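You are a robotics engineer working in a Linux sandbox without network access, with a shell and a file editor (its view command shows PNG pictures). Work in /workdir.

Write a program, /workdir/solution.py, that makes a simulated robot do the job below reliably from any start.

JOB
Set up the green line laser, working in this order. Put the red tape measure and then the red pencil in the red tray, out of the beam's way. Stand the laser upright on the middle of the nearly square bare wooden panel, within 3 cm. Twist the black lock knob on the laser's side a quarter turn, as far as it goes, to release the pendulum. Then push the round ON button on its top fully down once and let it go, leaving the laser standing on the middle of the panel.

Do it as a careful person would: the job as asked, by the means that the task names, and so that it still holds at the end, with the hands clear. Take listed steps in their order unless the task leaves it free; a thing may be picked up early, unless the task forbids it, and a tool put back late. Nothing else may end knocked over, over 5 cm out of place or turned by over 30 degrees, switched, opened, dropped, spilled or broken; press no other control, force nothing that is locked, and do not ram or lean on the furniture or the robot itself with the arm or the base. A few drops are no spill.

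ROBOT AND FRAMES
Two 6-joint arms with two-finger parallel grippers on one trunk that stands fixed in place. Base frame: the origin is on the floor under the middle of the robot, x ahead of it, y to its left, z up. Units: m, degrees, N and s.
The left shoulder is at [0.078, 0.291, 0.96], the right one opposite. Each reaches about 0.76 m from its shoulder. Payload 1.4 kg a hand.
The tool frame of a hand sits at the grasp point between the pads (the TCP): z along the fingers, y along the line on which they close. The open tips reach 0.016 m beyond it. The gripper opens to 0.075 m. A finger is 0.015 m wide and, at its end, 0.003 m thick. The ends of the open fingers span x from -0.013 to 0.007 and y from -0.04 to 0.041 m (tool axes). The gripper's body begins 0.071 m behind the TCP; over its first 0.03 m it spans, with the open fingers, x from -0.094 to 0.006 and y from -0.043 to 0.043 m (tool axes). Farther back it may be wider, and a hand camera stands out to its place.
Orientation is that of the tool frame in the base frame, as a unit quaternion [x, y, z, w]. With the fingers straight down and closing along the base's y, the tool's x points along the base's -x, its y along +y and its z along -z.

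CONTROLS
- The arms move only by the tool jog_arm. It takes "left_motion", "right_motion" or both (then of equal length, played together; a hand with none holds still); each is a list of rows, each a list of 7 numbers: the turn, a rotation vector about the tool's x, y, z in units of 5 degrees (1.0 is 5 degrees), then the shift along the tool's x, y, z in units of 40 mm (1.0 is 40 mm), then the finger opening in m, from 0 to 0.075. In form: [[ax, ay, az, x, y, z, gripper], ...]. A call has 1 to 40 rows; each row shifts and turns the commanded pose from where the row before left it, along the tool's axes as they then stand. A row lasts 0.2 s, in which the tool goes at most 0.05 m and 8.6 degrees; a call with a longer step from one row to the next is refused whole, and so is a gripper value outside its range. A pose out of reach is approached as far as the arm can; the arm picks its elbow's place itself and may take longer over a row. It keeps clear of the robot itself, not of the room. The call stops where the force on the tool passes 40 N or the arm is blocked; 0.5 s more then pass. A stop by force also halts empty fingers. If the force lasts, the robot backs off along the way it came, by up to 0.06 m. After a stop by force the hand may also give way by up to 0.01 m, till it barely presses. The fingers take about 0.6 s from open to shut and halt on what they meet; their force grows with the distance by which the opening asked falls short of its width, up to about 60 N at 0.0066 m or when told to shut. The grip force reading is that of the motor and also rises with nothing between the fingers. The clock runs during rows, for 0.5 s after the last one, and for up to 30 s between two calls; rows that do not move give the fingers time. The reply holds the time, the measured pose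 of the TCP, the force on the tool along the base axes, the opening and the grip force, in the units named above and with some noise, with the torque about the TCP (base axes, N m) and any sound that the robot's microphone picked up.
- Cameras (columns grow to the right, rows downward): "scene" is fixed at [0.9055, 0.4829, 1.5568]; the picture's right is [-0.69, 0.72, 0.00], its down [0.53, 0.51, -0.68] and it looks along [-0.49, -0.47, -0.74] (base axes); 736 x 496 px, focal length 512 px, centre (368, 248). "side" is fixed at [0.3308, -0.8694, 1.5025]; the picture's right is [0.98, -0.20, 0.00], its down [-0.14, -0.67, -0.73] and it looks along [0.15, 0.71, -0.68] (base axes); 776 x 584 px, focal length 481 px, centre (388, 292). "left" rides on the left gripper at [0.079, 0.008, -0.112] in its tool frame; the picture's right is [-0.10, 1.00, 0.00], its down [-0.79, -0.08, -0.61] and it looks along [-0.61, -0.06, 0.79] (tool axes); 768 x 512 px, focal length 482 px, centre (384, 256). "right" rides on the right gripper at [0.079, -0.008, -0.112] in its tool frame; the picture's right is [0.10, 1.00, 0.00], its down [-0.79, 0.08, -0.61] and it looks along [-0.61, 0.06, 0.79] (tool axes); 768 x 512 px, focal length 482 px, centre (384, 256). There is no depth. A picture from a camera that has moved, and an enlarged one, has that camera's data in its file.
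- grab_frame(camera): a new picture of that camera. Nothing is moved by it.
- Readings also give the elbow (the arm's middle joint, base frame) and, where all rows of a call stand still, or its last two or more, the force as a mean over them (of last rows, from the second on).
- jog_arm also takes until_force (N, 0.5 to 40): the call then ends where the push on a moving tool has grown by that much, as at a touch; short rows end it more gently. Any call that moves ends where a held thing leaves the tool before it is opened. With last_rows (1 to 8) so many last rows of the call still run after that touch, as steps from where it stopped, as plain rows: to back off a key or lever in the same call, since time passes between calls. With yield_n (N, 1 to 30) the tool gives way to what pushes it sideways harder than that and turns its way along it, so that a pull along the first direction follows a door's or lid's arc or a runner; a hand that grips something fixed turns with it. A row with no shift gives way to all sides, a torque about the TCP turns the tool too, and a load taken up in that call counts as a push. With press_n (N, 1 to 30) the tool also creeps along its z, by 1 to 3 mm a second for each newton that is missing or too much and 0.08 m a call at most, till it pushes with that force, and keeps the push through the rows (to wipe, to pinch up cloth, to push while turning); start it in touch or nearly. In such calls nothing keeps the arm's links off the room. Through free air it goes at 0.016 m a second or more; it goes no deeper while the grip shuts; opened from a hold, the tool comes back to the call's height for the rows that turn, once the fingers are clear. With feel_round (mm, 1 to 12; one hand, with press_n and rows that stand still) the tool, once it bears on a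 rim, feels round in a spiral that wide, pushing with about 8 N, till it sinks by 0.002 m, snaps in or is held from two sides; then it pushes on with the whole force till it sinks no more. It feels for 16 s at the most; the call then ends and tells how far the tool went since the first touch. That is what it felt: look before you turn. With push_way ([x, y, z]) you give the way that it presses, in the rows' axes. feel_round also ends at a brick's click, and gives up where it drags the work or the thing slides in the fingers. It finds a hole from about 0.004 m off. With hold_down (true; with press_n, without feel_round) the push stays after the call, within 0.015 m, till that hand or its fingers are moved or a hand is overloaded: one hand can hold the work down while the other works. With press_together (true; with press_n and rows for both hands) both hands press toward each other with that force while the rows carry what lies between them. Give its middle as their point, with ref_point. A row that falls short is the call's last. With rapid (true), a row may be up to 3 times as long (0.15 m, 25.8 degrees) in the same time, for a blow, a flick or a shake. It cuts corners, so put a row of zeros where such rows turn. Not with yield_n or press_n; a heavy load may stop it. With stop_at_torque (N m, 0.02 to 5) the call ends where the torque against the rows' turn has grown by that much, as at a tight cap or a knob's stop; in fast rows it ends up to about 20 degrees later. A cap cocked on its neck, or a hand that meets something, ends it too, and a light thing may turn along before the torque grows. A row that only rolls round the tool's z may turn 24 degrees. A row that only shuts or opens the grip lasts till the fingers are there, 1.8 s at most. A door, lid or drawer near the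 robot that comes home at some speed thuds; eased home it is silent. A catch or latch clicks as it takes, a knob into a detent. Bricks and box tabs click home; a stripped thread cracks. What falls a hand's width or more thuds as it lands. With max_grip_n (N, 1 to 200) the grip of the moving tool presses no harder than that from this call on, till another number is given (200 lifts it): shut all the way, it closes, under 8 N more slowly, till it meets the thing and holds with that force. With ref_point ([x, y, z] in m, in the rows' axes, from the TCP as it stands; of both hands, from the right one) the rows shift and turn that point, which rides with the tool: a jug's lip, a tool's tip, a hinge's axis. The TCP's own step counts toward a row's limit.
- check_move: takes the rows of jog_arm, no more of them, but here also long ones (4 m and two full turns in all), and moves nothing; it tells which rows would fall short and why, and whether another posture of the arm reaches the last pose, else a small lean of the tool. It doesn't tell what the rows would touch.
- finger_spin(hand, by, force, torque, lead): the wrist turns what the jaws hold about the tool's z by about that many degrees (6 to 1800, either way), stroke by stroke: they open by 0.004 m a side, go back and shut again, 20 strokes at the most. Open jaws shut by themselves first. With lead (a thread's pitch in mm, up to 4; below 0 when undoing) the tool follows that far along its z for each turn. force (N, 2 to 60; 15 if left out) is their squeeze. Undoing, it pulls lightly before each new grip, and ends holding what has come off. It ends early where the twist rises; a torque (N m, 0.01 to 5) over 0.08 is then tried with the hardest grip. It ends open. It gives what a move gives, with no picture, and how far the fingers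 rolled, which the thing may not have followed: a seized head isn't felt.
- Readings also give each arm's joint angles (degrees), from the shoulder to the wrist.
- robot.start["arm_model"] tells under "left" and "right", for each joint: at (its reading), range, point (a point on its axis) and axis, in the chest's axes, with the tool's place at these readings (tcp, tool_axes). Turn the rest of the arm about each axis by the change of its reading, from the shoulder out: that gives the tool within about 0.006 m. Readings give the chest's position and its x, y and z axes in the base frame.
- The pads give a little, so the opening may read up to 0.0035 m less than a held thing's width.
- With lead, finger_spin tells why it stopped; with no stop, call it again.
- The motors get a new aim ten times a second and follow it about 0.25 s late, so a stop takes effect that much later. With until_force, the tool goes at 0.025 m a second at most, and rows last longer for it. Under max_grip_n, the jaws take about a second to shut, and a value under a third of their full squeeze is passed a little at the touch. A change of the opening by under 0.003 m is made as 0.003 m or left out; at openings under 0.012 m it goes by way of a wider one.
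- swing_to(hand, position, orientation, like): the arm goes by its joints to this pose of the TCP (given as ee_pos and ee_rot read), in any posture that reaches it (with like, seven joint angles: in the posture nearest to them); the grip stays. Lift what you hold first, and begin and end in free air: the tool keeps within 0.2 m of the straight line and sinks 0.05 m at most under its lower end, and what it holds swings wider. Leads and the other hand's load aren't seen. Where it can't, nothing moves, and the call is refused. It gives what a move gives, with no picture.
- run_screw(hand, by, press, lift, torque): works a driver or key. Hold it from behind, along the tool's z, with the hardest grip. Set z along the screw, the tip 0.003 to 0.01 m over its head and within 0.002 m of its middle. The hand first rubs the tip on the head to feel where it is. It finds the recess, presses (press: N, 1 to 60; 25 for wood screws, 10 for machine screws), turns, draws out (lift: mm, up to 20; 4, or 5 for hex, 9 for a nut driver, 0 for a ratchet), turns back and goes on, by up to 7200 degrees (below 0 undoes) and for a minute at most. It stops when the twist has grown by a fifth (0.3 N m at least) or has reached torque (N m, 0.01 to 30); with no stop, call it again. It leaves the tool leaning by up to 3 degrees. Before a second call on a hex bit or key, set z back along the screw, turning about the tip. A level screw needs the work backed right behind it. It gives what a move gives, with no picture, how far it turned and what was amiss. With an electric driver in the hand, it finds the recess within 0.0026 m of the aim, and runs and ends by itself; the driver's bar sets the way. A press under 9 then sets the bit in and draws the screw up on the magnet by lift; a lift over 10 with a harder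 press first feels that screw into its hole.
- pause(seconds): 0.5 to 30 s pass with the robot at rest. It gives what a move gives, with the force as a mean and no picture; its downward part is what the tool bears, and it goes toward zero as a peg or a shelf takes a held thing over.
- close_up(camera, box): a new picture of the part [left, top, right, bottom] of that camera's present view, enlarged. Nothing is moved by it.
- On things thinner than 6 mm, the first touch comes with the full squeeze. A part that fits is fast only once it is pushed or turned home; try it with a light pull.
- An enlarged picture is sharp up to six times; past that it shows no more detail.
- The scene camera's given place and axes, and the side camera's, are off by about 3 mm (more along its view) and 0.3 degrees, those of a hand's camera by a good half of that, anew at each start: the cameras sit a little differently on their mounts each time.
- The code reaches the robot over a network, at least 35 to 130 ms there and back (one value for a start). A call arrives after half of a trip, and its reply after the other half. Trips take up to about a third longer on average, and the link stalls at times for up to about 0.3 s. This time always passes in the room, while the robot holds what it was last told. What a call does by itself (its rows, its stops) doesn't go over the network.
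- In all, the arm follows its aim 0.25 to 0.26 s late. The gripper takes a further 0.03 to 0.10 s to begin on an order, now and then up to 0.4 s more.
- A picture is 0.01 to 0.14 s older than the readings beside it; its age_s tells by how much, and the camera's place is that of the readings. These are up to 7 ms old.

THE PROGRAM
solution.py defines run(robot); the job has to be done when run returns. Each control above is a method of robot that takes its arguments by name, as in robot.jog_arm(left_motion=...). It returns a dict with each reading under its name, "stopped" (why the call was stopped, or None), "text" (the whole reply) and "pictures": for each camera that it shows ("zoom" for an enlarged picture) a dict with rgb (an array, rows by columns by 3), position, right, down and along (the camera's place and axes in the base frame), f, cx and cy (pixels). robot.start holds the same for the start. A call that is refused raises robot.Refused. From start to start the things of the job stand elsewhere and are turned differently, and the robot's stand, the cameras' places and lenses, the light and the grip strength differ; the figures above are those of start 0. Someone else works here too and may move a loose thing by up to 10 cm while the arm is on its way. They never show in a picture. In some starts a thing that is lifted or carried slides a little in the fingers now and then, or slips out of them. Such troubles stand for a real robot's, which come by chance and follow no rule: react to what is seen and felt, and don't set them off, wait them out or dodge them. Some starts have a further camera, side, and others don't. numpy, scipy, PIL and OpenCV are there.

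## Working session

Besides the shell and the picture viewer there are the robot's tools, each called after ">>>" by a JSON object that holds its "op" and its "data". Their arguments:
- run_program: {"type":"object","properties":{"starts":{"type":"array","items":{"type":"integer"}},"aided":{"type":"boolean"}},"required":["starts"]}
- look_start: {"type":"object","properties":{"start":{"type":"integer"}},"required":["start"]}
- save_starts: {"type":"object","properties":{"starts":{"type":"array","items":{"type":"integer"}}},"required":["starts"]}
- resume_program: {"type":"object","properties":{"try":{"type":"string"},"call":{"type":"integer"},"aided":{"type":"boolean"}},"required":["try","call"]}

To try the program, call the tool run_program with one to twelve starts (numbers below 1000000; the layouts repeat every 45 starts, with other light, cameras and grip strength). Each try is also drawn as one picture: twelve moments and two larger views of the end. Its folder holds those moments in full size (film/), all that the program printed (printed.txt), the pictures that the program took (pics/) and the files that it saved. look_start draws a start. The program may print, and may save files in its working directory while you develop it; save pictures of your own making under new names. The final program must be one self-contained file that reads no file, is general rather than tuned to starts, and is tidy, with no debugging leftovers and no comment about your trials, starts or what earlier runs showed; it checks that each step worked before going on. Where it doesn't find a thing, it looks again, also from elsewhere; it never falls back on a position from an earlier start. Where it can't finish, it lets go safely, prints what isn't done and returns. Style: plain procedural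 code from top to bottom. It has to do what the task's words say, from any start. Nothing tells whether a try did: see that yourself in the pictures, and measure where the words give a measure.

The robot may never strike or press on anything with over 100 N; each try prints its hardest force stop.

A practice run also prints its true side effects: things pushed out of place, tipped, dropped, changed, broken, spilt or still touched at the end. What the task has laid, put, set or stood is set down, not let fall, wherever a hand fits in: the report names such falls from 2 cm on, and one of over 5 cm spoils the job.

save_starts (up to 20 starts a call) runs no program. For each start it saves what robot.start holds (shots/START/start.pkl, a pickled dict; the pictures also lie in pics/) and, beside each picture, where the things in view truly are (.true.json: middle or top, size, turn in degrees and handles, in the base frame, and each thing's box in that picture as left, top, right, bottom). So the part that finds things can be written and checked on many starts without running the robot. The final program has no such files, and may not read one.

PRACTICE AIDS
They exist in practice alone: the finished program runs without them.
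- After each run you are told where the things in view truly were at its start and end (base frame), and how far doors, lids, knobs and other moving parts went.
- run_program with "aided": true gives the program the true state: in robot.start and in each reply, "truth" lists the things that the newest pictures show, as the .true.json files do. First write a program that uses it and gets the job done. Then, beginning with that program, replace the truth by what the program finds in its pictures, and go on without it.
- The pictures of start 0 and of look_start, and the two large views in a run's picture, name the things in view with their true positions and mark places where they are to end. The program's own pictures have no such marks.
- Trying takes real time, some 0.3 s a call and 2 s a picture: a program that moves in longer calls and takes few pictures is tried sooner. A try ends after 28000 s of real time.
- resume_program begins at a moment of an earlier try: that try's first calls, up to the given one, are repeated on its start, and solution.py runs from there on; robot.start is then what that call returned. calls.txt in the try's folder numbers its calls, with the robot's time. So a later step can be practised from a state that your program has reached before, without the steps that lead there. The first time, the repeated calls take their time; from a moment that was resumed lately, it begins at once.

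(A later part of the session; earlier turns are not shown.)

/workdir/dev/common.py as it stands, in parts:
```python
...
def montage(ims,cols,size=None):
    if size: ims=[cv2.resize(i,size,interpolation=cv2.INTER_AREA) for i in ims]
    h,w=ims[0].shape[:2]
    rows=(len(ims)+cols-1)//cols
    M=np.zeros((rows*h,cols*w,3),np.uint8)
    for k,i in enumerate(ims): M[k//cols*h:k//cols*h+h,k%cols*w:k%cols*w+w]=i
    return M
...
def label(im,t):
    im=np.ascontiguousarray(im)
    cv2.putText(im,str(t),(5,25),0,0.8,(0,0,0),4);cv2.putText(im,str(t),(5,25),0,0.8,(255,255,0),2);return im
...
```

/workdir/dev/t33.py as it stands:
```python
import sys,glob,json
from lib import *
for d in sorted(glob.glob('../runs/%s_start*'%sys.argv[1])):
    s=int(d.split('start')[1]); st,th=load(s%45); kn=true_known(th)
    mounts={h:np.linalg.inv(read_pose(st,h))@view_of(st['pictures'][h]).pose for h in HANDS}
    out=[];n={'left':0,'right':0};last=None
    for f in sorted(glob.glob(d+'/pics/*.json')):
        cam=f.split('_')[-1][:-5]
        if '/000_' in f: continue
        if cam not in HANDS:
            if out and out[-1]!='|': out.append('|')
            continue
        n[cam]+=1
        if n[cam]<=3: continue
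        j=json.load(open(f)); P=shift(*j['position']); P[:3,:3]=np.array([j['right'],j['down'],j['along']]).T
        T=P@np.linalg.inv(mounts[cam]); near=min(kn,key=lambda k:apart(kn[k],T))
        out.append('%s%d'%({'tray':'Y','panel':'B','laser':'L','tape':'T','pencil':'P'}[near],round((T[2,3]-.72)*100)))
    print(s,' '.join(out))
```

```bash
cd /workdir/dev; ls ../runs/035_start408/pics/*.png | sed 's/.*\///' | tr '\n' ' '; python - <<'E'
import glob,cv2
from common import montage,label
fs=sorted(glob.glob('../runs/035_start408/pics/*.png'))
L=[f for f in fs if f.endswith('_left.png')][4:]
i=fs.index(L[2]); sel=fs[i:i+8]
cv2.imwrite('z.png',montage([label(cv2.resize(cv2.imread(f),(330,220),interpolation=cv2.INTER_AREA),f.split('/')[-1][:-4]) for f in sel],4))
E
```

```text
000_left.png 000_right.png 000_scene.png 000_side.png 003_scene.png 004_zoom.png 005_scene.png 006_zoom.png 007_scene.png 008_zoom.png 009_scene.png 010_zoom.png 011_scene.png 012_zoom.png 013_scene.png 014_side.png 015_zoom.png 016_zoom.png 017_zoom.png 018_zoom.png 019_zoom.png 020_zoom.png 021_zoom.png 022_zoom.png 023_zoom.png 024_zoom.png 025_zoom.png 029_left.png 033_left.png 036_left.png 041_right.png 045_right.png 049_right.png 050_zoom.png 051_zoom.png 055_right.png 058_right.png 062_right.png 073_zoom.png 074_scene.png 075_side.png 084_right.png 085_zoom.png 086_zoom.png 090_right.png 093_right.png 097_right.png 107_zoom.png 117_right.png 120_zoom.png 121_zoom.png 122_zoom.png 123_zoom.png 124_zoom.png 127_left.png 131_left.png 134_left.png 140_left.png 145_left.png 148_left.png 155_zoom.png 156_zoom.png 159_left.png 163_left.png 166_left.png 172_left.png 177_left.png 181_left.png 184_left.png 187_left.png 190_left.png 193_left.png 197_left.png 200_left.png 201_zoom.png 202_scene.png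 203_side.png 211_zoom.png 212_zoom.png 215_right.png 218_right.png 222_right.png 228_right.png 234_right.png 238_right.png 242_right.png 243_zoom.png 244_scene.png 245_side.png 254_zoom.png 255_zoom.png 258_right.png 261_right.png 264_right.png 277_right.png 279_zoom.png 280_zoom.png 284_left.png 287_left.png 290_left.png 303_zoom.png 304_zoom.png 
```

View /workdir/dev/z.png

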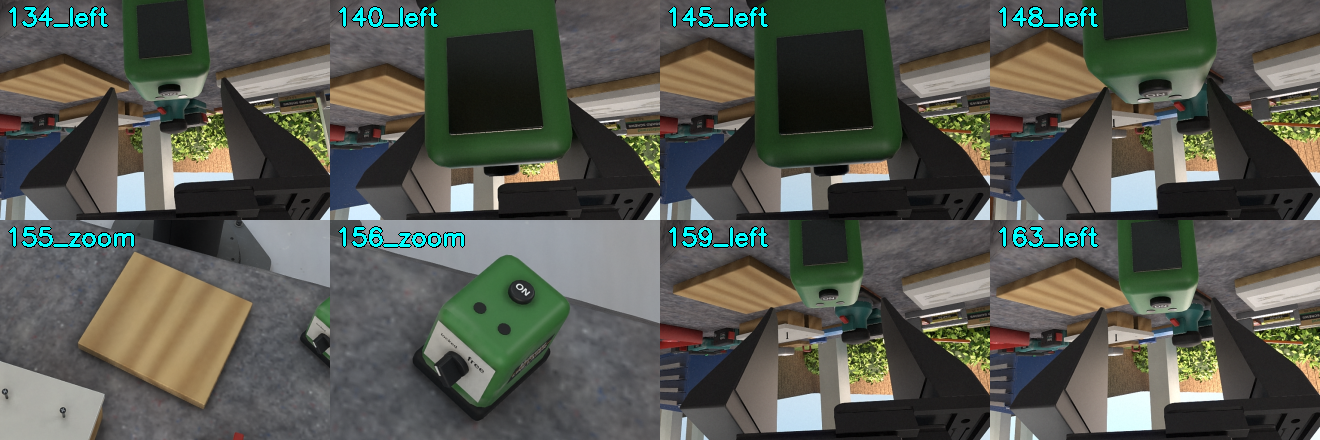

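>>> {"op": "run_program", "data": {"starts": [412,414,419,425,430,432,434,436,441,442]}}

```text
start 412: the program ran to its end; ended at 245 s after 193 calls; force stops 0; side effects: none; picture: runs/036_start412/film.png
truly, at the start (base frame, m): tape measure middle [0.518, -0.212, 0.737], turned -96.0 degrees; coffee pod tray middle [0.483, -0.445, 0.745], turned 100.0 degrees; carpenter's pencil middle [0.468, -0.14, 0.724], turned 180.0 degrees; line laser middle [0.519, 0.253, 0.77], turned 156.0 degrees; bare wood panel middle [0.478, 0.005, 0.729], turned -117.0 degrees; laser pendulum lock middle [0.541, 0.302, 0.778], turned to 0.0 degrees (shut 0.0, open 90.0); line laser power button middle [0.513, 0.239, 0.822], slid to -0.0 (shut 0.0, open 0.004); cordless orbital sander switch middle [0.64, 0.16, 0.786], turned to -0.0 degrees (shut 0.0, open 50.0); battery pack test button middle [0.634, -0.41, 0.738], slid to -0.0 (shut 0.0, open 0.004)
truly, at the end (base frame, m): tape measure middle [0.517, -0.486, 0.741], turned -94.0 degrees; coffee pod tray middle [0.482, -0.445, 0.745], turned 100.0 degrees; carpenter's pencil middle [0.437, -0.445, 0.728], turned 100.0 degrees; line laser middle [0.478, -0.013, 0.788], turned -128.0 degrees; bare wood panel middle [0.478, 0.005, 0.729], turned -117.0 degrees; laser pendulum lock middle [0.435, 0.02, 0.796], turned to 90.0 degrees (shut 0.0, open 90.0); line laser power button middle [0.49, -0.023, 0.84], slid to -0.0 (shut 0.0, open 0.004)
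truly, parts that move: laser pendulum lock turns from 0 (shut) to 90 (open) degrees: 0 at the start, 0 to 90 on the way, 90 at the end; line laser power button slides from 0 (shut) to 4 (open) mm: -0 at the start, -0 to 4 on the way, -0 at the end; cordless orbital sander switch turns from 0 (shut) to 50 (open) degrees: -0 at the start, -0 to -0 on the way, -0 at the end; battery pack test button slides from 0 (shut) to 4 (open) mm: -0 at the start, -0 to -0 on the way, -0 at the end; cordless orbital sander dust fan turns from 0 (shut) to 360 (open) degrees: 0 at the start, 0 to 0 on the way, 0 at the end; battery pack release latch turns from 0 (shut) to 14 (open) degrees: -0 at the start, -0 to -0 on the way, -0 at the end; drywall screw slides from 0 (shut) to 21 (open) mm: 0 at the start, 0 to 21 on the way, 21 at the end; cordless drill driver trigger slides from 0 (shut) to 8 (open) mm: -0 at the start, -0 to -0 on the way, -0 at the end

start 414: the program ran to its end; ended at 198 s after 144 calls; force stops 0; side effects: pod tray tipped; pod tray on the floor; pod tray was pushed out of place; picture: runs/036_start414/film.png
truly, at the start (base frame, m): tape measure middle [0.414, -0.284, 0.737], turned 72.0 degrees; coffee pod tray middle [0.468, -0.53, 0.745], turned -82.0 degrees; carpenter's pencil middle [0.535, -0.265, 0.724], turned 54.0 degrees; line laser middle [0.53, 0.275, 0.77], turned 132.0 degrees; bare wood panel middle [0.538, -0.054, 0.729], turned -6.0 degrees; laser pendulum lock middle [0.57, 0.311, 0.778], turned to 0.0 degrees (shut 0.0, open 90.0); line laser power button middle [0.519, 0.265, 0.822], slid to -0.0 (shut 0.0, open 0.004); cordless orbital sander switch middle [0.69, 0.11, 0.786], turned to -0.0 degrees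 (shut 0.0, open 50.0)
truly, at the end (base frame, m): carpenter's pencil middle [0.489, -0.517, 0.724], turned -53.0 degrees; line laser middle [0.53, 0.275, 0.77], turned 132.0 degrees; bare wood panel middle [0.538, -0.054, 0.729], turned -6.0 degrees; laser pendulum lock middle [0.57, 0.311, 0.778], turned to 0.0 degrees (shut 0.0, open 90.0); line laser power button middle [0.519, 0.265, 0.822], slid to -0.0 (shut 0.0, open 0.004)
truly, parts that move: laser pendulum lock turns from 0 (shut) to 90 (open) degrees: 0 at the start, 0 to 0 on the way, 0 at the end; line laser power button slides from 0 (shut) to 4 (open) mm: -0 at the start, -0 to -0 on the way, -0 at the end; cordless orbital sander switch turns from 0 (shut) to 50 (open) degrees: -0 at the start, -0 to -0 on the way, -0 at the end; cordless orbital sander dust fan turns from 0 (shut) to 360 (open) degrees: 0 at the start, 0 to 0 on the way, 0 at the end; drywall screw slides from 0 (shut) to 21 (open) mm: 0 at the start, 0 to 21 on the way, 0 at the end; battery pack test button slides from 0 (shut) to 4 (open) mm: -0 at the start, -0 to -0 on the way, -0 at the end; battery pack release latch turns from 0 (shut) to 14 (open) degrees: -0 at the start, -0 to -0 on the way, -0 at the end; cordless drill driver trigger slides from 0 (shut) to 8 (open) mm: -0 at the start, -0 to -0 on the way, -0 at the end
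Stopped, as the tray is nowhere to be seen. Not done: pencil in the tray, laser on the panel, knob twisted, button pushed, laser left on the middle of the panel.

start 419: the program ran to its end; ended at 270 s after 215 calls; force stops 0; side effects: none; picture: runs/036_start419/film.png
truly, at the start (base frame, m): tape measure middle [0.557, -0.311, 0.737], turned -150.0 degrees; coffee pod tray middle [0.569, -0.5, 0.745], turned 171.0 degrees; carpenter's pencil middle [0.687, -0.142, 0.724], turned 81.0 degrees; line laser middle [0.574, 0.239, 0.77], turned -69.0 degrees; bare wood panel middle [0.531, 0.019, 0.729], turned -173.0 degrees; laser pendulum lock middle [0.523, 0.219, 0.778], turned to 0.0 degrees (shut 0.0, open 90.0); line laser power button middle [0.588, 0.244, 0.822], slid to -0.0 (shut 0.0, open 0.004)
truly, at the end (base frame, m): tape measure middle [0.511, -0.47, 0.741], turned -173.0 degrees; coffee pod tray middle [0.569, -0.5, 0.745], turned 171.0 degrees; carpenter's pencil middle [0.578, -0.547, 0.728], turned 5.0 degrees; line laser middle [0.534, 0.02, 0.788], turned -120.0 degrees; bare wood panel middle [0.531, 0.019, 0.729], turned -173.0 degrees; laser pendulum lock middle [0.487, 0.047, 0.796], turned to 90.0 degrees (shut 0.0, open 90.0); line laser power button middle [0.547, 0.012, 0.84], slid to -0.0 (shut 0.0, open 0.004)
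truly, parts that move: laser pendulum lock turns from 0 (shut) to 90 (open) degrees: 0 at the start, 0 to 90 on the way, 90 at the end; line laser power button slides from 0 (shut) to 4 (open) mm: -0 at the start, -0 to 4 on the way, -0 at the end; cordless orbital sander switch turns from 0 (shut) to 50 (open) degrees: -0 at the start, -0 to -0 on the way, -0 at the end; cordless orbital sander dust fan turns from 0 (shut) to 360 (open) degrees: 0 at the start, 0 to 0 on the way, 0 at the end; drywall screw slides from 0 (shut) to 21 (open) mm: 0 at the start, 0 to 21 on the way, 0 at the end; battery pack test button slides from 0 (shut) to 4 (open) mm: -0 at the start, -0 to -0 on the way, -0 at the end; battery pack release latch turns from 0 (shut) to 14 (open) degrees: -0 at the start, -0 to -0 on the way, -0 at the end; cordless drill driver trigger slides from 0 (shut) to 8 (open) mm: -0 at the start, -0 to -0 on the way, -0 at the end

start 425: the program ran to its end; ended at 248 s after 199 calls; force stops 0; side effects: none; picture: runs/036_start425/film.png
truly, at the start (base frame, m): tape measure middle [0.562, -0.219, 0.737], turned 82.0 degrees; coffee pod tray middle [0.551, -0.485, 0.745], turned 101.0 degrees; carpenter's pencil middle [0.467, -0.226, 0.724], turned -81.0 degrees; line laser middle [0.659, 0.135, 0.77], turned -52.0 degrees; bare wood panel middle [0.59, -0.04, 0.729], turned 180.0 degrees; laser pendulum lock middle [0.616, 0.101, 0.778], turned to 0.0 degrees (shut 0.0, open 90.0); line laser power button middle [0.671, 0.144, 0.822], slid to -0.0 (shut 0.0, open 0.004)
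truly, at the end (base frame, m): tape measure middle [0.525, -0.524, 0.741], turned 87.0 degrees; coffee pod tray middle [0.551, -0.486, 0.745], turned 101.0 degrees; carpenter's pencil middle [0.576, -0.465, 0.728], turned -49.0 degrees; line laser middle [0.592, -0.037, 0.788], turned -75.0 degrees; bare wood panel middle [0.59, -0.04, 0.729], turned 180.0 degrees; laser pendulum lock middle [0.54, -0.051, 0.796], turned to 90.0 degrees (shut 0.0, open 90.0); line laser power button middle [0.606, -0.033, 0.84], slid to -0.0 (shut 0.0, open 0.004)
truly, parts that move: laser pendulum lock turns from 0 (shut) to 90 (open) degrees: 0 at the start, 0 to 90 on the way, 90 at the end; line laser power button slides from 0 (shut) to 4 (open) mm: -0 at the start, -0 to 4 on the way, -0 at the end; cordless orbital sander switch turns from 0 (shut) to 50 (open) degrees: -0 at the start, -0 to -0 on the way, -0 at the end; cordless orbital sander dust fan turns from 0 (shut) to 360 (open) degrees: 0 at the start, 0 to 0 on the way, 0 at the end; drywall screw slides from 0 (shut) to 21 (open) mm: 0 at the start, 0 to 21 on the way, 0 at the end; battery pack test button slides from 0 (shut) to 4 (open) mm: -0 at the start, -0 to -0 on the way, -0 at the end; battery pack release latch turns from 0 (shut) to 14 (open) degrees: -0 at the start, -0 to -0 on the way, -0 at the end; cordless drill driver trigger slides from 0 (shut) to 8 (open) mm: -0 at the start, -0 to -0 on the way, -0 at the end

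start 430: the program ran to its end; ended at 410 s after 314 calls; force stops 0; side effects: none; picture: runs/036_start430/film.png
truly, at the start (base frame, m): tape measure middle [0.599, -0.162, 0.737], turned -12.0 degrees; coffee pod tray middle [0.558, -0.387, 0.745], turned -20.0 degrees; carpenter's pencil middle [0.568, -0.09, 0.724], turned 180.0 degrees; line laser middle [0.487, 0.293, 0.77], turned 109.0 degrees; bare wood panel middle [0.537, 0.054, 0.729], turned 65.0 degrees; laser pendulum lock middle [0.538, 0.311, 0.778], turned to 0.0 degrees (shut 0.0, open 90.0); line laser power button middle [0.473, 0.288, 0.822], slid to -0.0 (shut 0.0, open 0.004)
truly, at the end (base frame, m): tape measure middle [0.627, -0.392, 0.741], turned -5.0 degrees; coffee pod tray middle [0.558, -0.388, 0.745], turned -20.0 degrees; carpenter's pencil middle [0.541, -0.415, 0.728], turned 145.0 degrees; line laser middle [0.537, 0.056, 0.788], turned -60.0 degrees; bare wood panel middle [0.537, 0.054, 0.729], turned 65.0 degrees; laser pendulum lock middle [0.491, 0.029, 0.796], turned to 90.0 degrees (shut 0.0, open 90.0); line laser power button middle [0.55, 0.064, 0.84], slid to -0.0 (shut 0.0, open 0.004)
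truly, parts that move: laser pendulum lock turns from 0 (shut) to 90 (open) degrees: 0 at the start, 0 to 90 on the way, 90 at the end; line laser power button slides from 0 (shut) to 4 (open) mm: -0 at the start, -0 to 4 on the way, -0 at the end; cordless orbital sander switch turns from 0 (shut) to 50 (open) degrees: -0 at the start, -0 to -0 on the way, -0 at the end; drywall screw slides from 0 (shut) to 21 (open) mm: 0 at the start, 0 to 21 on the way, 0 at the end; cordless orbital sander dust fan turns from 0 (shut) to 360 (open) degrees: 0 at the start, 0 to 0 on the way, 0 at the end; battery pack test button slides from 0 (shut) to 4 (open) mm: -0 at the start, -0 to -0 on the way, -0 at the end; battery pack release latch turns from 0 (shut) to 14 (open) degrees: -0 at the start, -0 to -0 on the way, -0 at the end; cordless drill driver trigger slides from 0 (shut) to 8 (open) mm: -0 at the start, -0 to -0 on the way, -0 at the end

start 432: the program ran to its end; ended at 270 s after 199 calls; force stops 0; side effects: none; picture: runs/036_start432/film.png
truly, at the start (base frame, m): tape measure middle [0.184, -0.464, 0.737], turned 78.0 degrees; coffee pod tray middle [0.03, -0.629, 0.745], turned 146.0 degrees; carpenter's pencil middle [0.245, -0.422, 0.724], turned 131.0 degrees; line laser middle [0.427, -0.12, 0.77], turned -22.0 degrees; bare wood panel middle [0.292, -0.303, 0.729], turned 45.0 degrees; laser pendulum lock middle [0.407, -0.171, 0.778], turned to 0.0 degrees (shut 0.0, open 90.0); line laser power button middle [0.433, -0.106, 0.822], slid to -0.0 (shut 0.0, open 0.004); drywall screw middle [0.435, -0.52, 0.78], slid to 0.0 (shut 0.0, open 0.021); drywall screw middle [0.378, -0.576, 0.78], slid to 0.0 (shut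 0.0, open 0.021); cordless orbital sander switch middle [0.566, -0.34, 0.786], turned to -0.0 degrees (shut 0.0, open 50.0); drywall screw middle [0.322, -0.633, 0.78], slid to 0.0 (shut 0.0, open 0.021); plasterboard screw sample middle [0.41, -0.608, 0.748], turned -135.0 degrees; drywall screw middle [0.499, -0.583, 0.759], slid to 0.021 (shut 0.0, open 0.021); cordless orbital sander middle [0.623, -0.397, 0.779], turned -135.0 degrees; cordless orbital sander dust fan middle [0.601, -0.375, 0.742], turned to 0.0 degrees (shut 0.0, open 360.0); battery pack test button middle [0.632, -0.448, 0.816], slid to -0.0 (shut 0.0, open 0.004)
truly, at the end (base frame, m): tape measure middle [0.085, -0.62, 0.741], turned 27.0 degrees; coffee pod tray middle [0.03, -0.629, 0.745], turned 146.0 degrees; carpenter's pencil middle [0.006, -0.657, 0.728], turned 146.0 degrees; line laser middle [0.292, -0.307, 0.788], turned 164.0 degrees; bare wood panel middle [0.292, -0.303, 0.729], turned 45.0 degrees; laser pendulum lock middle [0.307, -0.254, 0.796], turned to 90.0 degrees (shut 0.0, open 90.0); line laser power button middle [0.288, -0.321, 0.84], slid to -0.0 (shut 0.0, open 0.004); drywall screw middle [0.435, -0.52, 0.78], slid to 0.0 (shut 0.0, open 0.021); drywall screw middle [0.378, -0.576, 0.78], slid to 0.0 (shut 0.0, open 0.021); drywall screw middle [0.322, -0.633, 0.78], slid to 0.0 (shut 0.0, open 0.021); plasterboard screw sample middle [0.41, -0.608, 0.748], turned -135.0 degrees; cordless orbital sander switch middle [0.566, -0.34, 0.786], turned to -0.0 degrees (shut 0.0, open 50.0); drywall screw middle [0.499, -0.583, 0.759], slid to 0.021 (shut 0.0, open 0.021); battery pack release latch middle [0.229, -0.693, 0.75], turned to -0.0 degrees (shut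 0.0, open 14.0); drywall screw middle [0.385, -0.697, 0.759], slid to 0.021 (shut 0.0, open 0.021); battery pack test button middle [0.632, -0.448, 0.816], slid to -0.0 (shut 0.0, open 0.004)
truly, parts that move: laser pendulum lock turns from 0 (shut) to 90 (open) degrees: 0 at the start, 0 to 90 on the way, 90 at the end; line laser power button slides from 0 (shut) to 4 (open) mm: -0 at the start, -0 to 4 on the way, -0 at the end; drywall screw slides from 0 (shut) to 21 (open) mm: 0 at the start, 0 to 21 on the way, 21 at the end; cordless orbital sander switch turns from 0 (shut) to 50 (open) degrees: -0 at the start, -0 to -0 on the way, -0 at the end; cordless orbital sander dust fan turns from 0 (shut) to 360 (open) degrees: 0 at the start, 0 to 0 on the way, 0 at the end; battery pack test button slides from 0 (shut) to 4 (open) mm: -0 at the start, -0 to -0 on the way, -0 at the end; battery pack release latch turns from 0 (shut) to 14 (open) degrees: -0 at the start, -0 to -0 on the way, -0 at the end; cordless drill driver trigger slides from 0 (shut) to 8 (open) mm: -0 at the start, -0 to -0 on the way, -0 at the end

start 434: the program ran to its end; ended at 296 s after 228 calls; force stops 0; side effects: none; picture: runs/036_start434/film.png
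truly, at the start (base frame, m): tape measure middle [0.529, -0.217, 0.737], turned 139.0 degrees; coffee pod tray middle [0.528, -0.522, 0.745], turned 1.0 degrees; carpenter's pencil middle [0.621, -0.135, 0.724], turned 171.0 degrees; line laser middle [0.503, 0.281, 0.77], turned 75.0 degrees; bare wood panel middle [0.583, 0.074, 0.729], turned 53.0 degrees; laser pendulum lock middle [0.556, 0.267, 0.778], turned to 0.0 degrees (shut 0.0, open 90.0); line laser power button middle [0.489, 0.285, 0.822], slid to -0.0 (shut 0.0, open 0.004)
truly, at the end (base frame, m): tape measure middle [0.588, -0.543, 0.741], turned 167.0 degrees; coffee pod tray middle [0.528, -0.522, 0.745], turned 1.0 degrees; carpenter's pencil middle [0.516, -0.48, 0.728], turned -179.0 degrees; line laser middle [0.58, 0.077, 0.788], turned -113.0 degrees; bare wood panel middle [0.583, 0.074, 0.729], turned 53.0 degrees; laser pendulum lock middle [0.531, 0.098, 0.796], turned to 90.0 degrees (shut 0.0, open 90.0); line laser power button middle [0.594, 0.071, 0.84], slid to -0.0 (shut 0.0, open 0.004)
truly, parts that move: laser pendulum lock turns from 0 (shut) to 90 (open) degrees: 0 at the start, 0 to 90 on the way, 90 at the end; line laser power button slides from 0 (shut) to 4 (open) mm: -0 at the start, -0 to 4 on the way, -0 at the end; cordless orbital sander switch turns from 0 (shut) to 50 (open) degrees: -0 at the start, -0 to -0 on the way, -0 at the end; cordless orbital sander dust fan turns from 0 (shut) to 360 (open) degrees: 0 at the start, 0 to 0 on the way, 0 at the end; drywall screw slides from 0 (shut) to 21 (open) mm: 0 at the start, 0 to 21 on the way, 0 at the end; battery pack test button slides from 0 (shut) to 4 (open) mm: -0 at the start, -0 to -0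 on the way, -0 at the end; battery pack release latch turns from 0 (shut) to 14 (open) degrees: -0 at the start, -0 to -0 on the way, -0 at the end; cordless drill driver trigger slides from 0 (shut) to 8 (open) mm: -0 at the start, -0 to -0 on the way, -0 at the end

start 436: the program ran to its end; ended at 297 s after 234 calls; force stops 0; side effects: none; picture: runs/036_start436/film.png
truly, at the start (base frame, m): tape measure middle [0.556, -0.231, 0.737], turned 108.0 degrees; coffee pod tray middle [0.52, -0.4, 0.745], turned 180.0 degrees; carpenter's pencil middle [0.483, -0.143, 0.724], turned 176.0 degrees; line laser middle [0.598, 0.302, 0.77], turned 158.0 degrees; bare wood panel middle [0.524, 0.026, 0.729], turned 106.0 degrees; laser pendulum lock middle [0.619, 0.352, 0.778], turned to 0.0 degrees (shut 0.0, open 90.0); line laser power button middle [0.592, 0.288, 0.822], slid to -0.0 (shut 0.0, open 0.004); cordless orbital sander switch middle [0.69, 0.16, 0.786], turned to -0.0 degrees (shut 0.0, open 50.0)
truly, at the end (base frame, m): tape measure middle [0.577, -0.42, 0.741], turned 153.0 degrees; coffee pod tray middle [0.52, -0.401, 0.745], turned 180.0 degrees; carpenter's pencil middle [0.511, -0.37, 0.728], turned -165.0 degrees; line laser middle [0.522, 0.026, 0.788], turned -60.0 degrees; bare wood panel middle [0.524, 0.026, 0.729], turned 106.0 degrees; laser pendulum lock middle [0.475, -0.001, 0.796], turned to 90.0 degrees (shut 0.0, open 90.0); line laser power button middle [0.535, 0.034, 0.84], slid to -0.0 (shut 0.0, open 0.004)
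truly, parts that move: laser pendulum lock turns from 0 (shut) to 90 (open) degrees: 0 at the start, 0 to 90 on the way, 90 at the end; line laser power button slides from 0 (shut) to 4 (open) mm: -0 at the start, -0 to 4 on the way, -0 at the end; cordless orbital sander switch turns from 0 (shut) to 50 (open) degrees: -0 at the start, -0 to -0 on the way, -0 at the end; cordless orbital sander dust fan turns from 0 (shut) to 360 (open) degrees: 0 at the start, 0 to 0 on the way, 0 at the end; drywall screw slides from 0 (shut) to 21 (open) mm: 0 at the start, 0 to 21 on the way, 21 at the end; battery pack test button slides from 0 (shut) to 4 (open) mm: -0 at the start, -0 to -0 on the way, -0 at the end; battery pack release latch turns from 0 (shut) to 14 (open) degrees: -0 at the start, -0 to -0 on the way, -0 at the end; cordless drill driver trigger slides from 0 (shut) to 8 (open) mm: -0 at the start, -0 to -0 on the way, -0 at the end

start 441: the program ran to its end; ended at 309 s after 239 calls; force stops 0; side effects: none; picture: runs/036_start441/film.png
truly, at the start (base frame, m): tape measure middle [0.444, -0.217, 0.737], turned 25.0 degrees; coffee pod tray middle [0.541, -0.434, 0.745], turned -75.0 degrees; carpenter's pencil middle [0.605, -0.168, 0.724], turned -72.0 degrees; line laser middle [0.433, 0.36, 0.77], turned 153.0 degrees; bare wood panel middle [0.531, 0.052, 0.729], turned -7.0 degrees; laser pendulum lock middle [0.458, 0.408, 0.778], turned to 0.0 degrees (shut 0.0, open 90.0); line laser power button middle [0.426, 0.346, 0.822], slid to -0.0 (shut 0.0, open 0.004)
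truly, at the end (base frame, m): tape measure middle [0.523, -0.481, 0.741], turned 1.0 degrees; coffee pod tray middle [0.541, -0.434, 0.745], turned -75.0 degrees; carpenter's pencil middle [0.574, -0.435, 0.728], turned -74.0 degrees; line laser middle [0.532, 0.054, 0.788], turned -54.0 degrees; bare wood panel middle [0.531, 0.052, 0.729], turned -7.0 degrees; laser pendulum lock middle [0.488, 0.022, 0.796], turned to 90.0 degrees (shut 0.0, open 90.0); line laser power button middle [0.544, 0.062, 0.84], slid to -0.0 (shut 0.0, open 0.004)
truly, parts that move: laser pendulum lock turns from 0 (shut) to 90 (open) degrees: 0 at the start, 0 to 90 on the way, 90 at the end; line laser power button slides from 0 (shut) to 4 (open) mm: -0 at the start, -0 to 4 on the way, -0 at the end; cordless orbital sander switch turns from 0 (shut) to 50 (open) degrees: -0 at the start, -0 to -0 on the way, -0 at the end; cordless orbital sander dust fan turns from 0 (shut) to 360 (open) degrees: 0 at the start, 0 to 0 on the way, 0 at the end; drywall screw slides from 0 (shut) to 21 (open) mm: 0 at the start, 0 to 21 on the way, 0 at the end; battery pack test button slides from 0 (shut) to 4 (open) mm: -0 at the start, -0 to -0 on the way, -0 at the end; battery pack release latch turns from 0 (shut) to 14 (open) degrees: -0 at the start, -0 to -0 on the way, -0 at the end; cordless drill driver trigger slides from 0 (shut) to 8 (open) mm: -0 at the start, -0 to -0 on the way, -0 at the end

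start 442: the program ran to its end; ended at 264 s after 212 calls; force stops 0; side effects: none; picture: runs/036_start442/film.png
truly, at the start (base frame, m): tape measure middle [0.517, -0.134, 0.737], turned 41.0 degrees; coffee pod tray middle [0.548, -0.436, 0.745], turned -92.0 degrees; carpenter's pencil middle [0.618, -0.192, 0.724], turned 86.0 degrees; line laser middle [0.654, 0.264, 0.77], turned -55.0 degrees; bare wood panel middle [0.519, 0.075, 0.729], turned -83.0 degrees; laser pendulum lock middle [0.61, 0.233, 0.778], turned to 0.0 degrees (shut 0.0, open 90.0); line laser power button middle [0.666, 0.272, 0.822], slid to -0.0 (shut 0.0, open 0.004)
truly, at the end (base frame, m): tape measure middle [0.584, -0.393, 0.741], turned 13.0 degrees; coffee pod tray middle [0.548, -0.436, 0.745], turned -92.0 degrees; carpenter's pencil middle [0.505, -0.422, 0.728], turned 73.0 degrees; line laser middle [0.516, 0.076, 0.788], turned -68.0 degrees; bare wood panel middle [0.519, 0.075, 0.729], turned -83.0 degrees; laser pendulum lock middle [0.466, 0.056, 0.796], turned to 90.0 degrees (shut 0.0, open 90.0); line laser power button middle [0.53, 0.082, 0.84], slid to -0.0 (shut 0.0, open 0.004)
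truly, parts that move: laser pendulum lock turns from 0 (shut) to 90 (open) degrees: 0 at the start, 0 to 90 on the way, 90 at the end; line laser power button slides from 0 (shut) to 4 (open) mm: -0 at the start, -0 to 4 on the way, -0 at the end; cordless orbital sander switch turns from 0 (shut) to 50 (open) degrees: -0 at the start, -0 to -0 on the way, -0 at the end; cordless orbital sander dust fan turns from 0 (shut) to 360 (open) degrees: 0 at the start, 0 to 0 on the way, 0 at the end; drywall screw slides from 0 (shut) to 21 (open) mm: 0 at the start, 0 to 21 on the way, 0 at the end; battery pack test button slides from 0 (shut) to 4 (open) mm: -0 at the start, -0 to -0 on the way, -0 at the end; battery pack release latch turns from 0 (shut) to 14 (open) degrees: -0 at the start, -0 to -0 on the way, -0 at the end; cordless drill driver trigger slides from 0 (shut) to 8 (open) mm: -0 at the start, -0 to -0 on the way, -0 at the end
```

View /workdir/runs/036_start414/film.png

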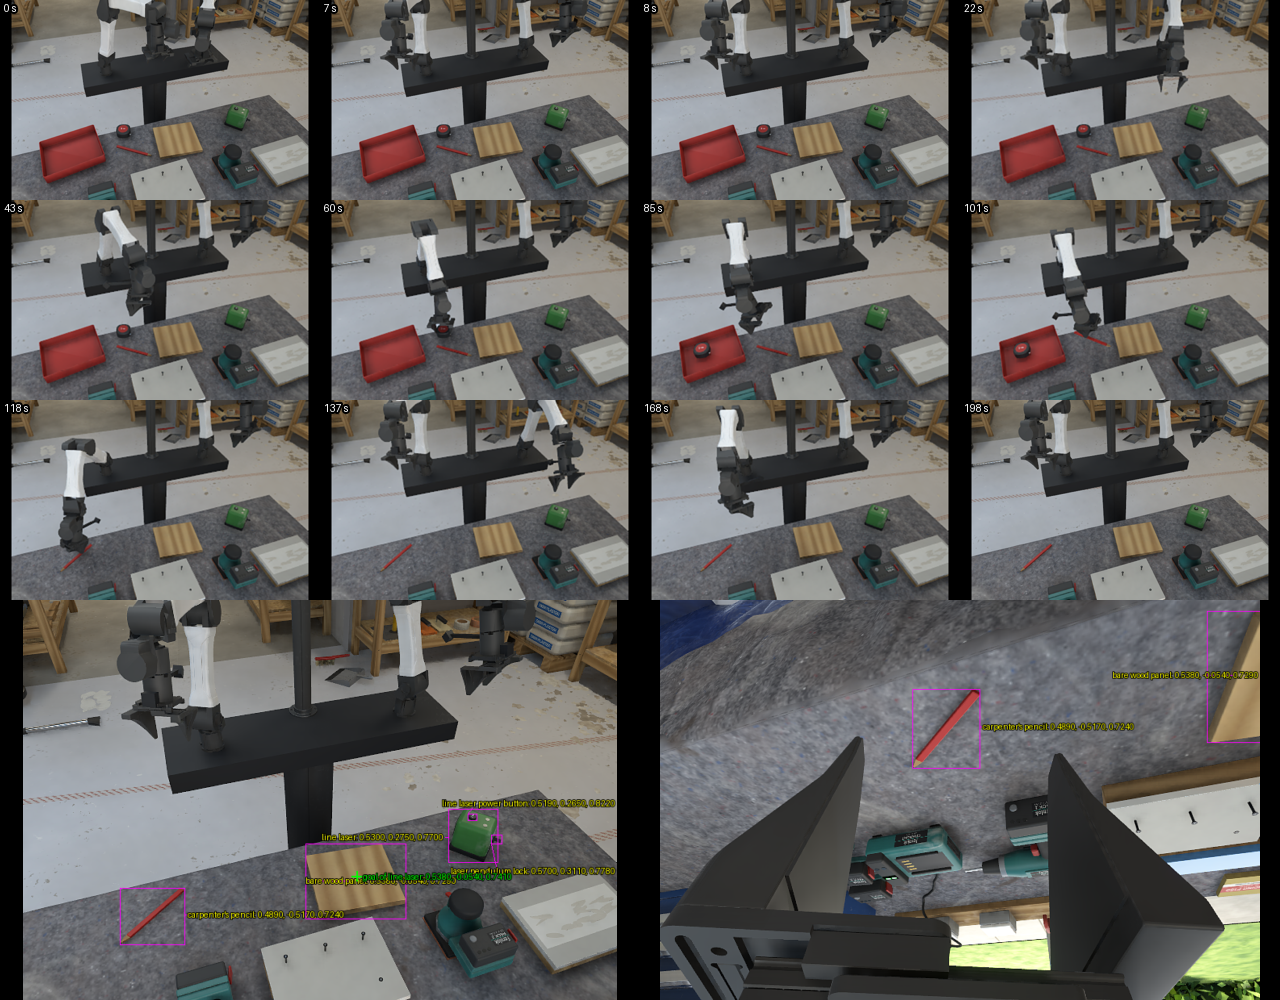

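```bash
cd /workdir/dev; export OMP_NUM_THREADS=1; python t33.py 036 | grep -e ^414 -e ^430 -e ^412; ls ../runs/036_start414/pics/*.png | sed 's/.*\///;s/.png//' | tail -n +28 | tr '\n' ' '; sed -n 40,125p ../runs/036_start414/calls.txt | awk '{printf "%s:%s:%s ", $1,$2,substr($4,1,1)}'
```

```text
412 T14 T6 T5 | Y8 | P15 P4 P3 | Y8 | L14 L14 L13 L8 L10 L10 L10 L10 B10 B10 B10 B10 | B11 B10 B9 B10 | B19 B17 B16 |
414 T15 T7 T5 | Y8 | P15 P5 P3 | Y8 | L20 L20 L20 B20 B20 B20 T20 T19 T20 Y20 Y20 Y20
430 P14 T7 T6 T12 | P15 T7 T6 T14 | P15 T7 T6 | Y9 | P15 P5 P4 | Y8 | L14 L14 L13 L9 L10 L10 L12 | L14 L14 L13 L8 L10 B10 B10 B11 B10 B11 | P14 P13 B13 B8 B9 B11 | B10 B9 B8 B9 | B19 B17 B16 |
033_left 036_left 041_right 045_right 049_right 050_zoom 051_zoom 055_right 058_right 062_right 071_zoom 081_right 082_zoom 083_zoom 087_right 090_right 094_right 106_zoom 107_scene 108_zoom 109_side 110_zoom 121_right 123_zoom 124_scene 125_side 128_left 132_left 135_left 139_left 142_left 146_left 150_right 154_right 158_right 161_right 165_right 168_right 40:38.5:g 41:42.3:j 42:43.1:j 43:43.1:g 44:43.7:c 45:43.9:c 46:48.1:j 47:48.9:j 48:48.9:g 49:51.2:j 50:52.0:j 51:52.1:g 52:53.4:j 53:54.2:j 54:54.3:g 55:55.6:j 56:58.0:j 57:59.6:j 58:62.6:j 59:63.4:j 60:68.8:j 61:68.9:c 62:69.7:j 63:72.3:j 64:74.1:j 65:75.1:j 66:76.7:j 67:78.8:j 68:79.6:j 69:79.7:g 70:80.3:c 71:80.5:c 72:84.2:j 73:85.0:j 74:85.1:g 75:87.8:j 76:88.6:j 77:88.7:g 78:90.2:j 79:91.0:j 80:91.1:g 81:93.3:j 82:94.1:j 83:95.5:j 84:96.3:j 85:97.8:j 86:101.0:j 87:109.9:j 88:110.8:j 89:110.9:c 90:111.1:g 91:111.3:c 92:111.5:g 93:111.9:c 94:112.8:j 95:115.8:j 96:117.5:j 97:118.5:j 98:120.1:j 99:122.7:j 100:124.3:j 101:125.1:j 102:125.1:g 103:128.7:j 104:128.8:c 105:128.9:g 106:129.0:g 107:132.8:j 108:133.6:j 109:133.7:g 110:137.5:j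 111:138.3:j 112:138.3:g 113:142.1:j 114:142.8:j 115:142.9:g 116:150.0:j 117:150.8:j 118:150.9:g 119:154.7:j 120:155.4:j 121:155.5:g 122:159.3:j 123:160.0:j 124:160.1:g 125:164.4:j 
```

```bash
cd /workdir; ls; ls runs | tail -30; ls runs/036_start414 runs/036_start414/pics | head -150; cat runs/036_start414/printed.txt
```

```text
__pycache__
dev
pics
runs
shots
solution.py
start0
034_start353
034_start354
034_start355
034_start356
034_start357
034_start358
034_start359
034_start360
035_start400
035_start401
035_start402
035_start403
035_start404
035_start405
035_start406
035_start407
035_start408
035_start409
035_start410
035_start411
036_start412
036_start414
036_start419
036_start425
036_start430
036_start432
036_start434
036_start436
036_start441
036_start442
runs/036_start414:
calls.txt
film
film.png
pics
printed.txt
solution.py

runs/036_start414/pics:
000_left.json
000_left.png
000_right.json
000_right.png
000_scene.json
000_scene.png
000_side.json
000_side.png
004_scene.json
004_scene.png
005_zoom.json
005_zoom.png
006_scene.json
006_scene.png
007_zoom.json
007_zoom.png
008_scene.json
008_scene.png
009_zoom.json
009_zoom.png
010_scene.json
010_scene.png
011_zoom.json
011_zoom.png
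012_scene.json
012_scene.png
013_zoom.json
013_zoom.png
014_scene.json
014_scene.png
015_side.json
015_side.png
016_zoom.json
016_zoom.png
017_zoom.json
017_zoom.png
018_zoom.json
018_zoom.png
019_zoom.json
019_zoom.png
020_zoom.json
020_zoom.png
021_zoom.json
021_zoom.png
022_zoom.json
022_zoom.png
023_zoom.json
023_zoom.png
024_zoom.json
024_zoom.png
025_zoom.json
025_zoom.png
029_left.json
029_left.png
033_left.json
033_left.png
036_left.json
036_left.png
041_right.json
041_right.png
045_right.json
045_right.png
049_right.json
049_right.png
050_zoom.json
050_zoom.png
051_zoom.json
051_zoom.png
055_right.json
055_right.png
058_right.json
058_right.png
062_right.json
062_right.png
071_zoom.json
071_zoom.png
081_right.json
081_right.png
082_zoom.json
082_zoom.png
083_zoom.json
083_zoom.png
087_right.json
087_right.png
090_right.json
090_right.png
094_right.json
094_right.png
106_zoom.json
106_zoom.png
107_scene.json
107_scene.png
108_zoom.json
108_zoom.png
109_side.json
109_side.png
110_zoom.json
110_zoom.png
121_right.json
121_right.png
123_zoom.json
123_zoom.png
124_scene.json
124_scene.png
125_side.json
125_side.png
128_left.json
128_left.png
132_left.json
132_left.png
135_left.json
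135_left.png
139_left.json
139_left.png
142_left.json
142_left.png
146_left.json
146_left.png
150_right.json
150_right.png
154_right.json
154_right.png
158_right.json
158_right.png
161_right.json
161_right.png
165_right.json
165_right.png
168_right.json
168_right.png
Stopped, as the tray is nowhere to be seen. Not done: pencil in the tray, laser on the panel, knob twisted, button pushed, laser left on the middle of the panel.
```

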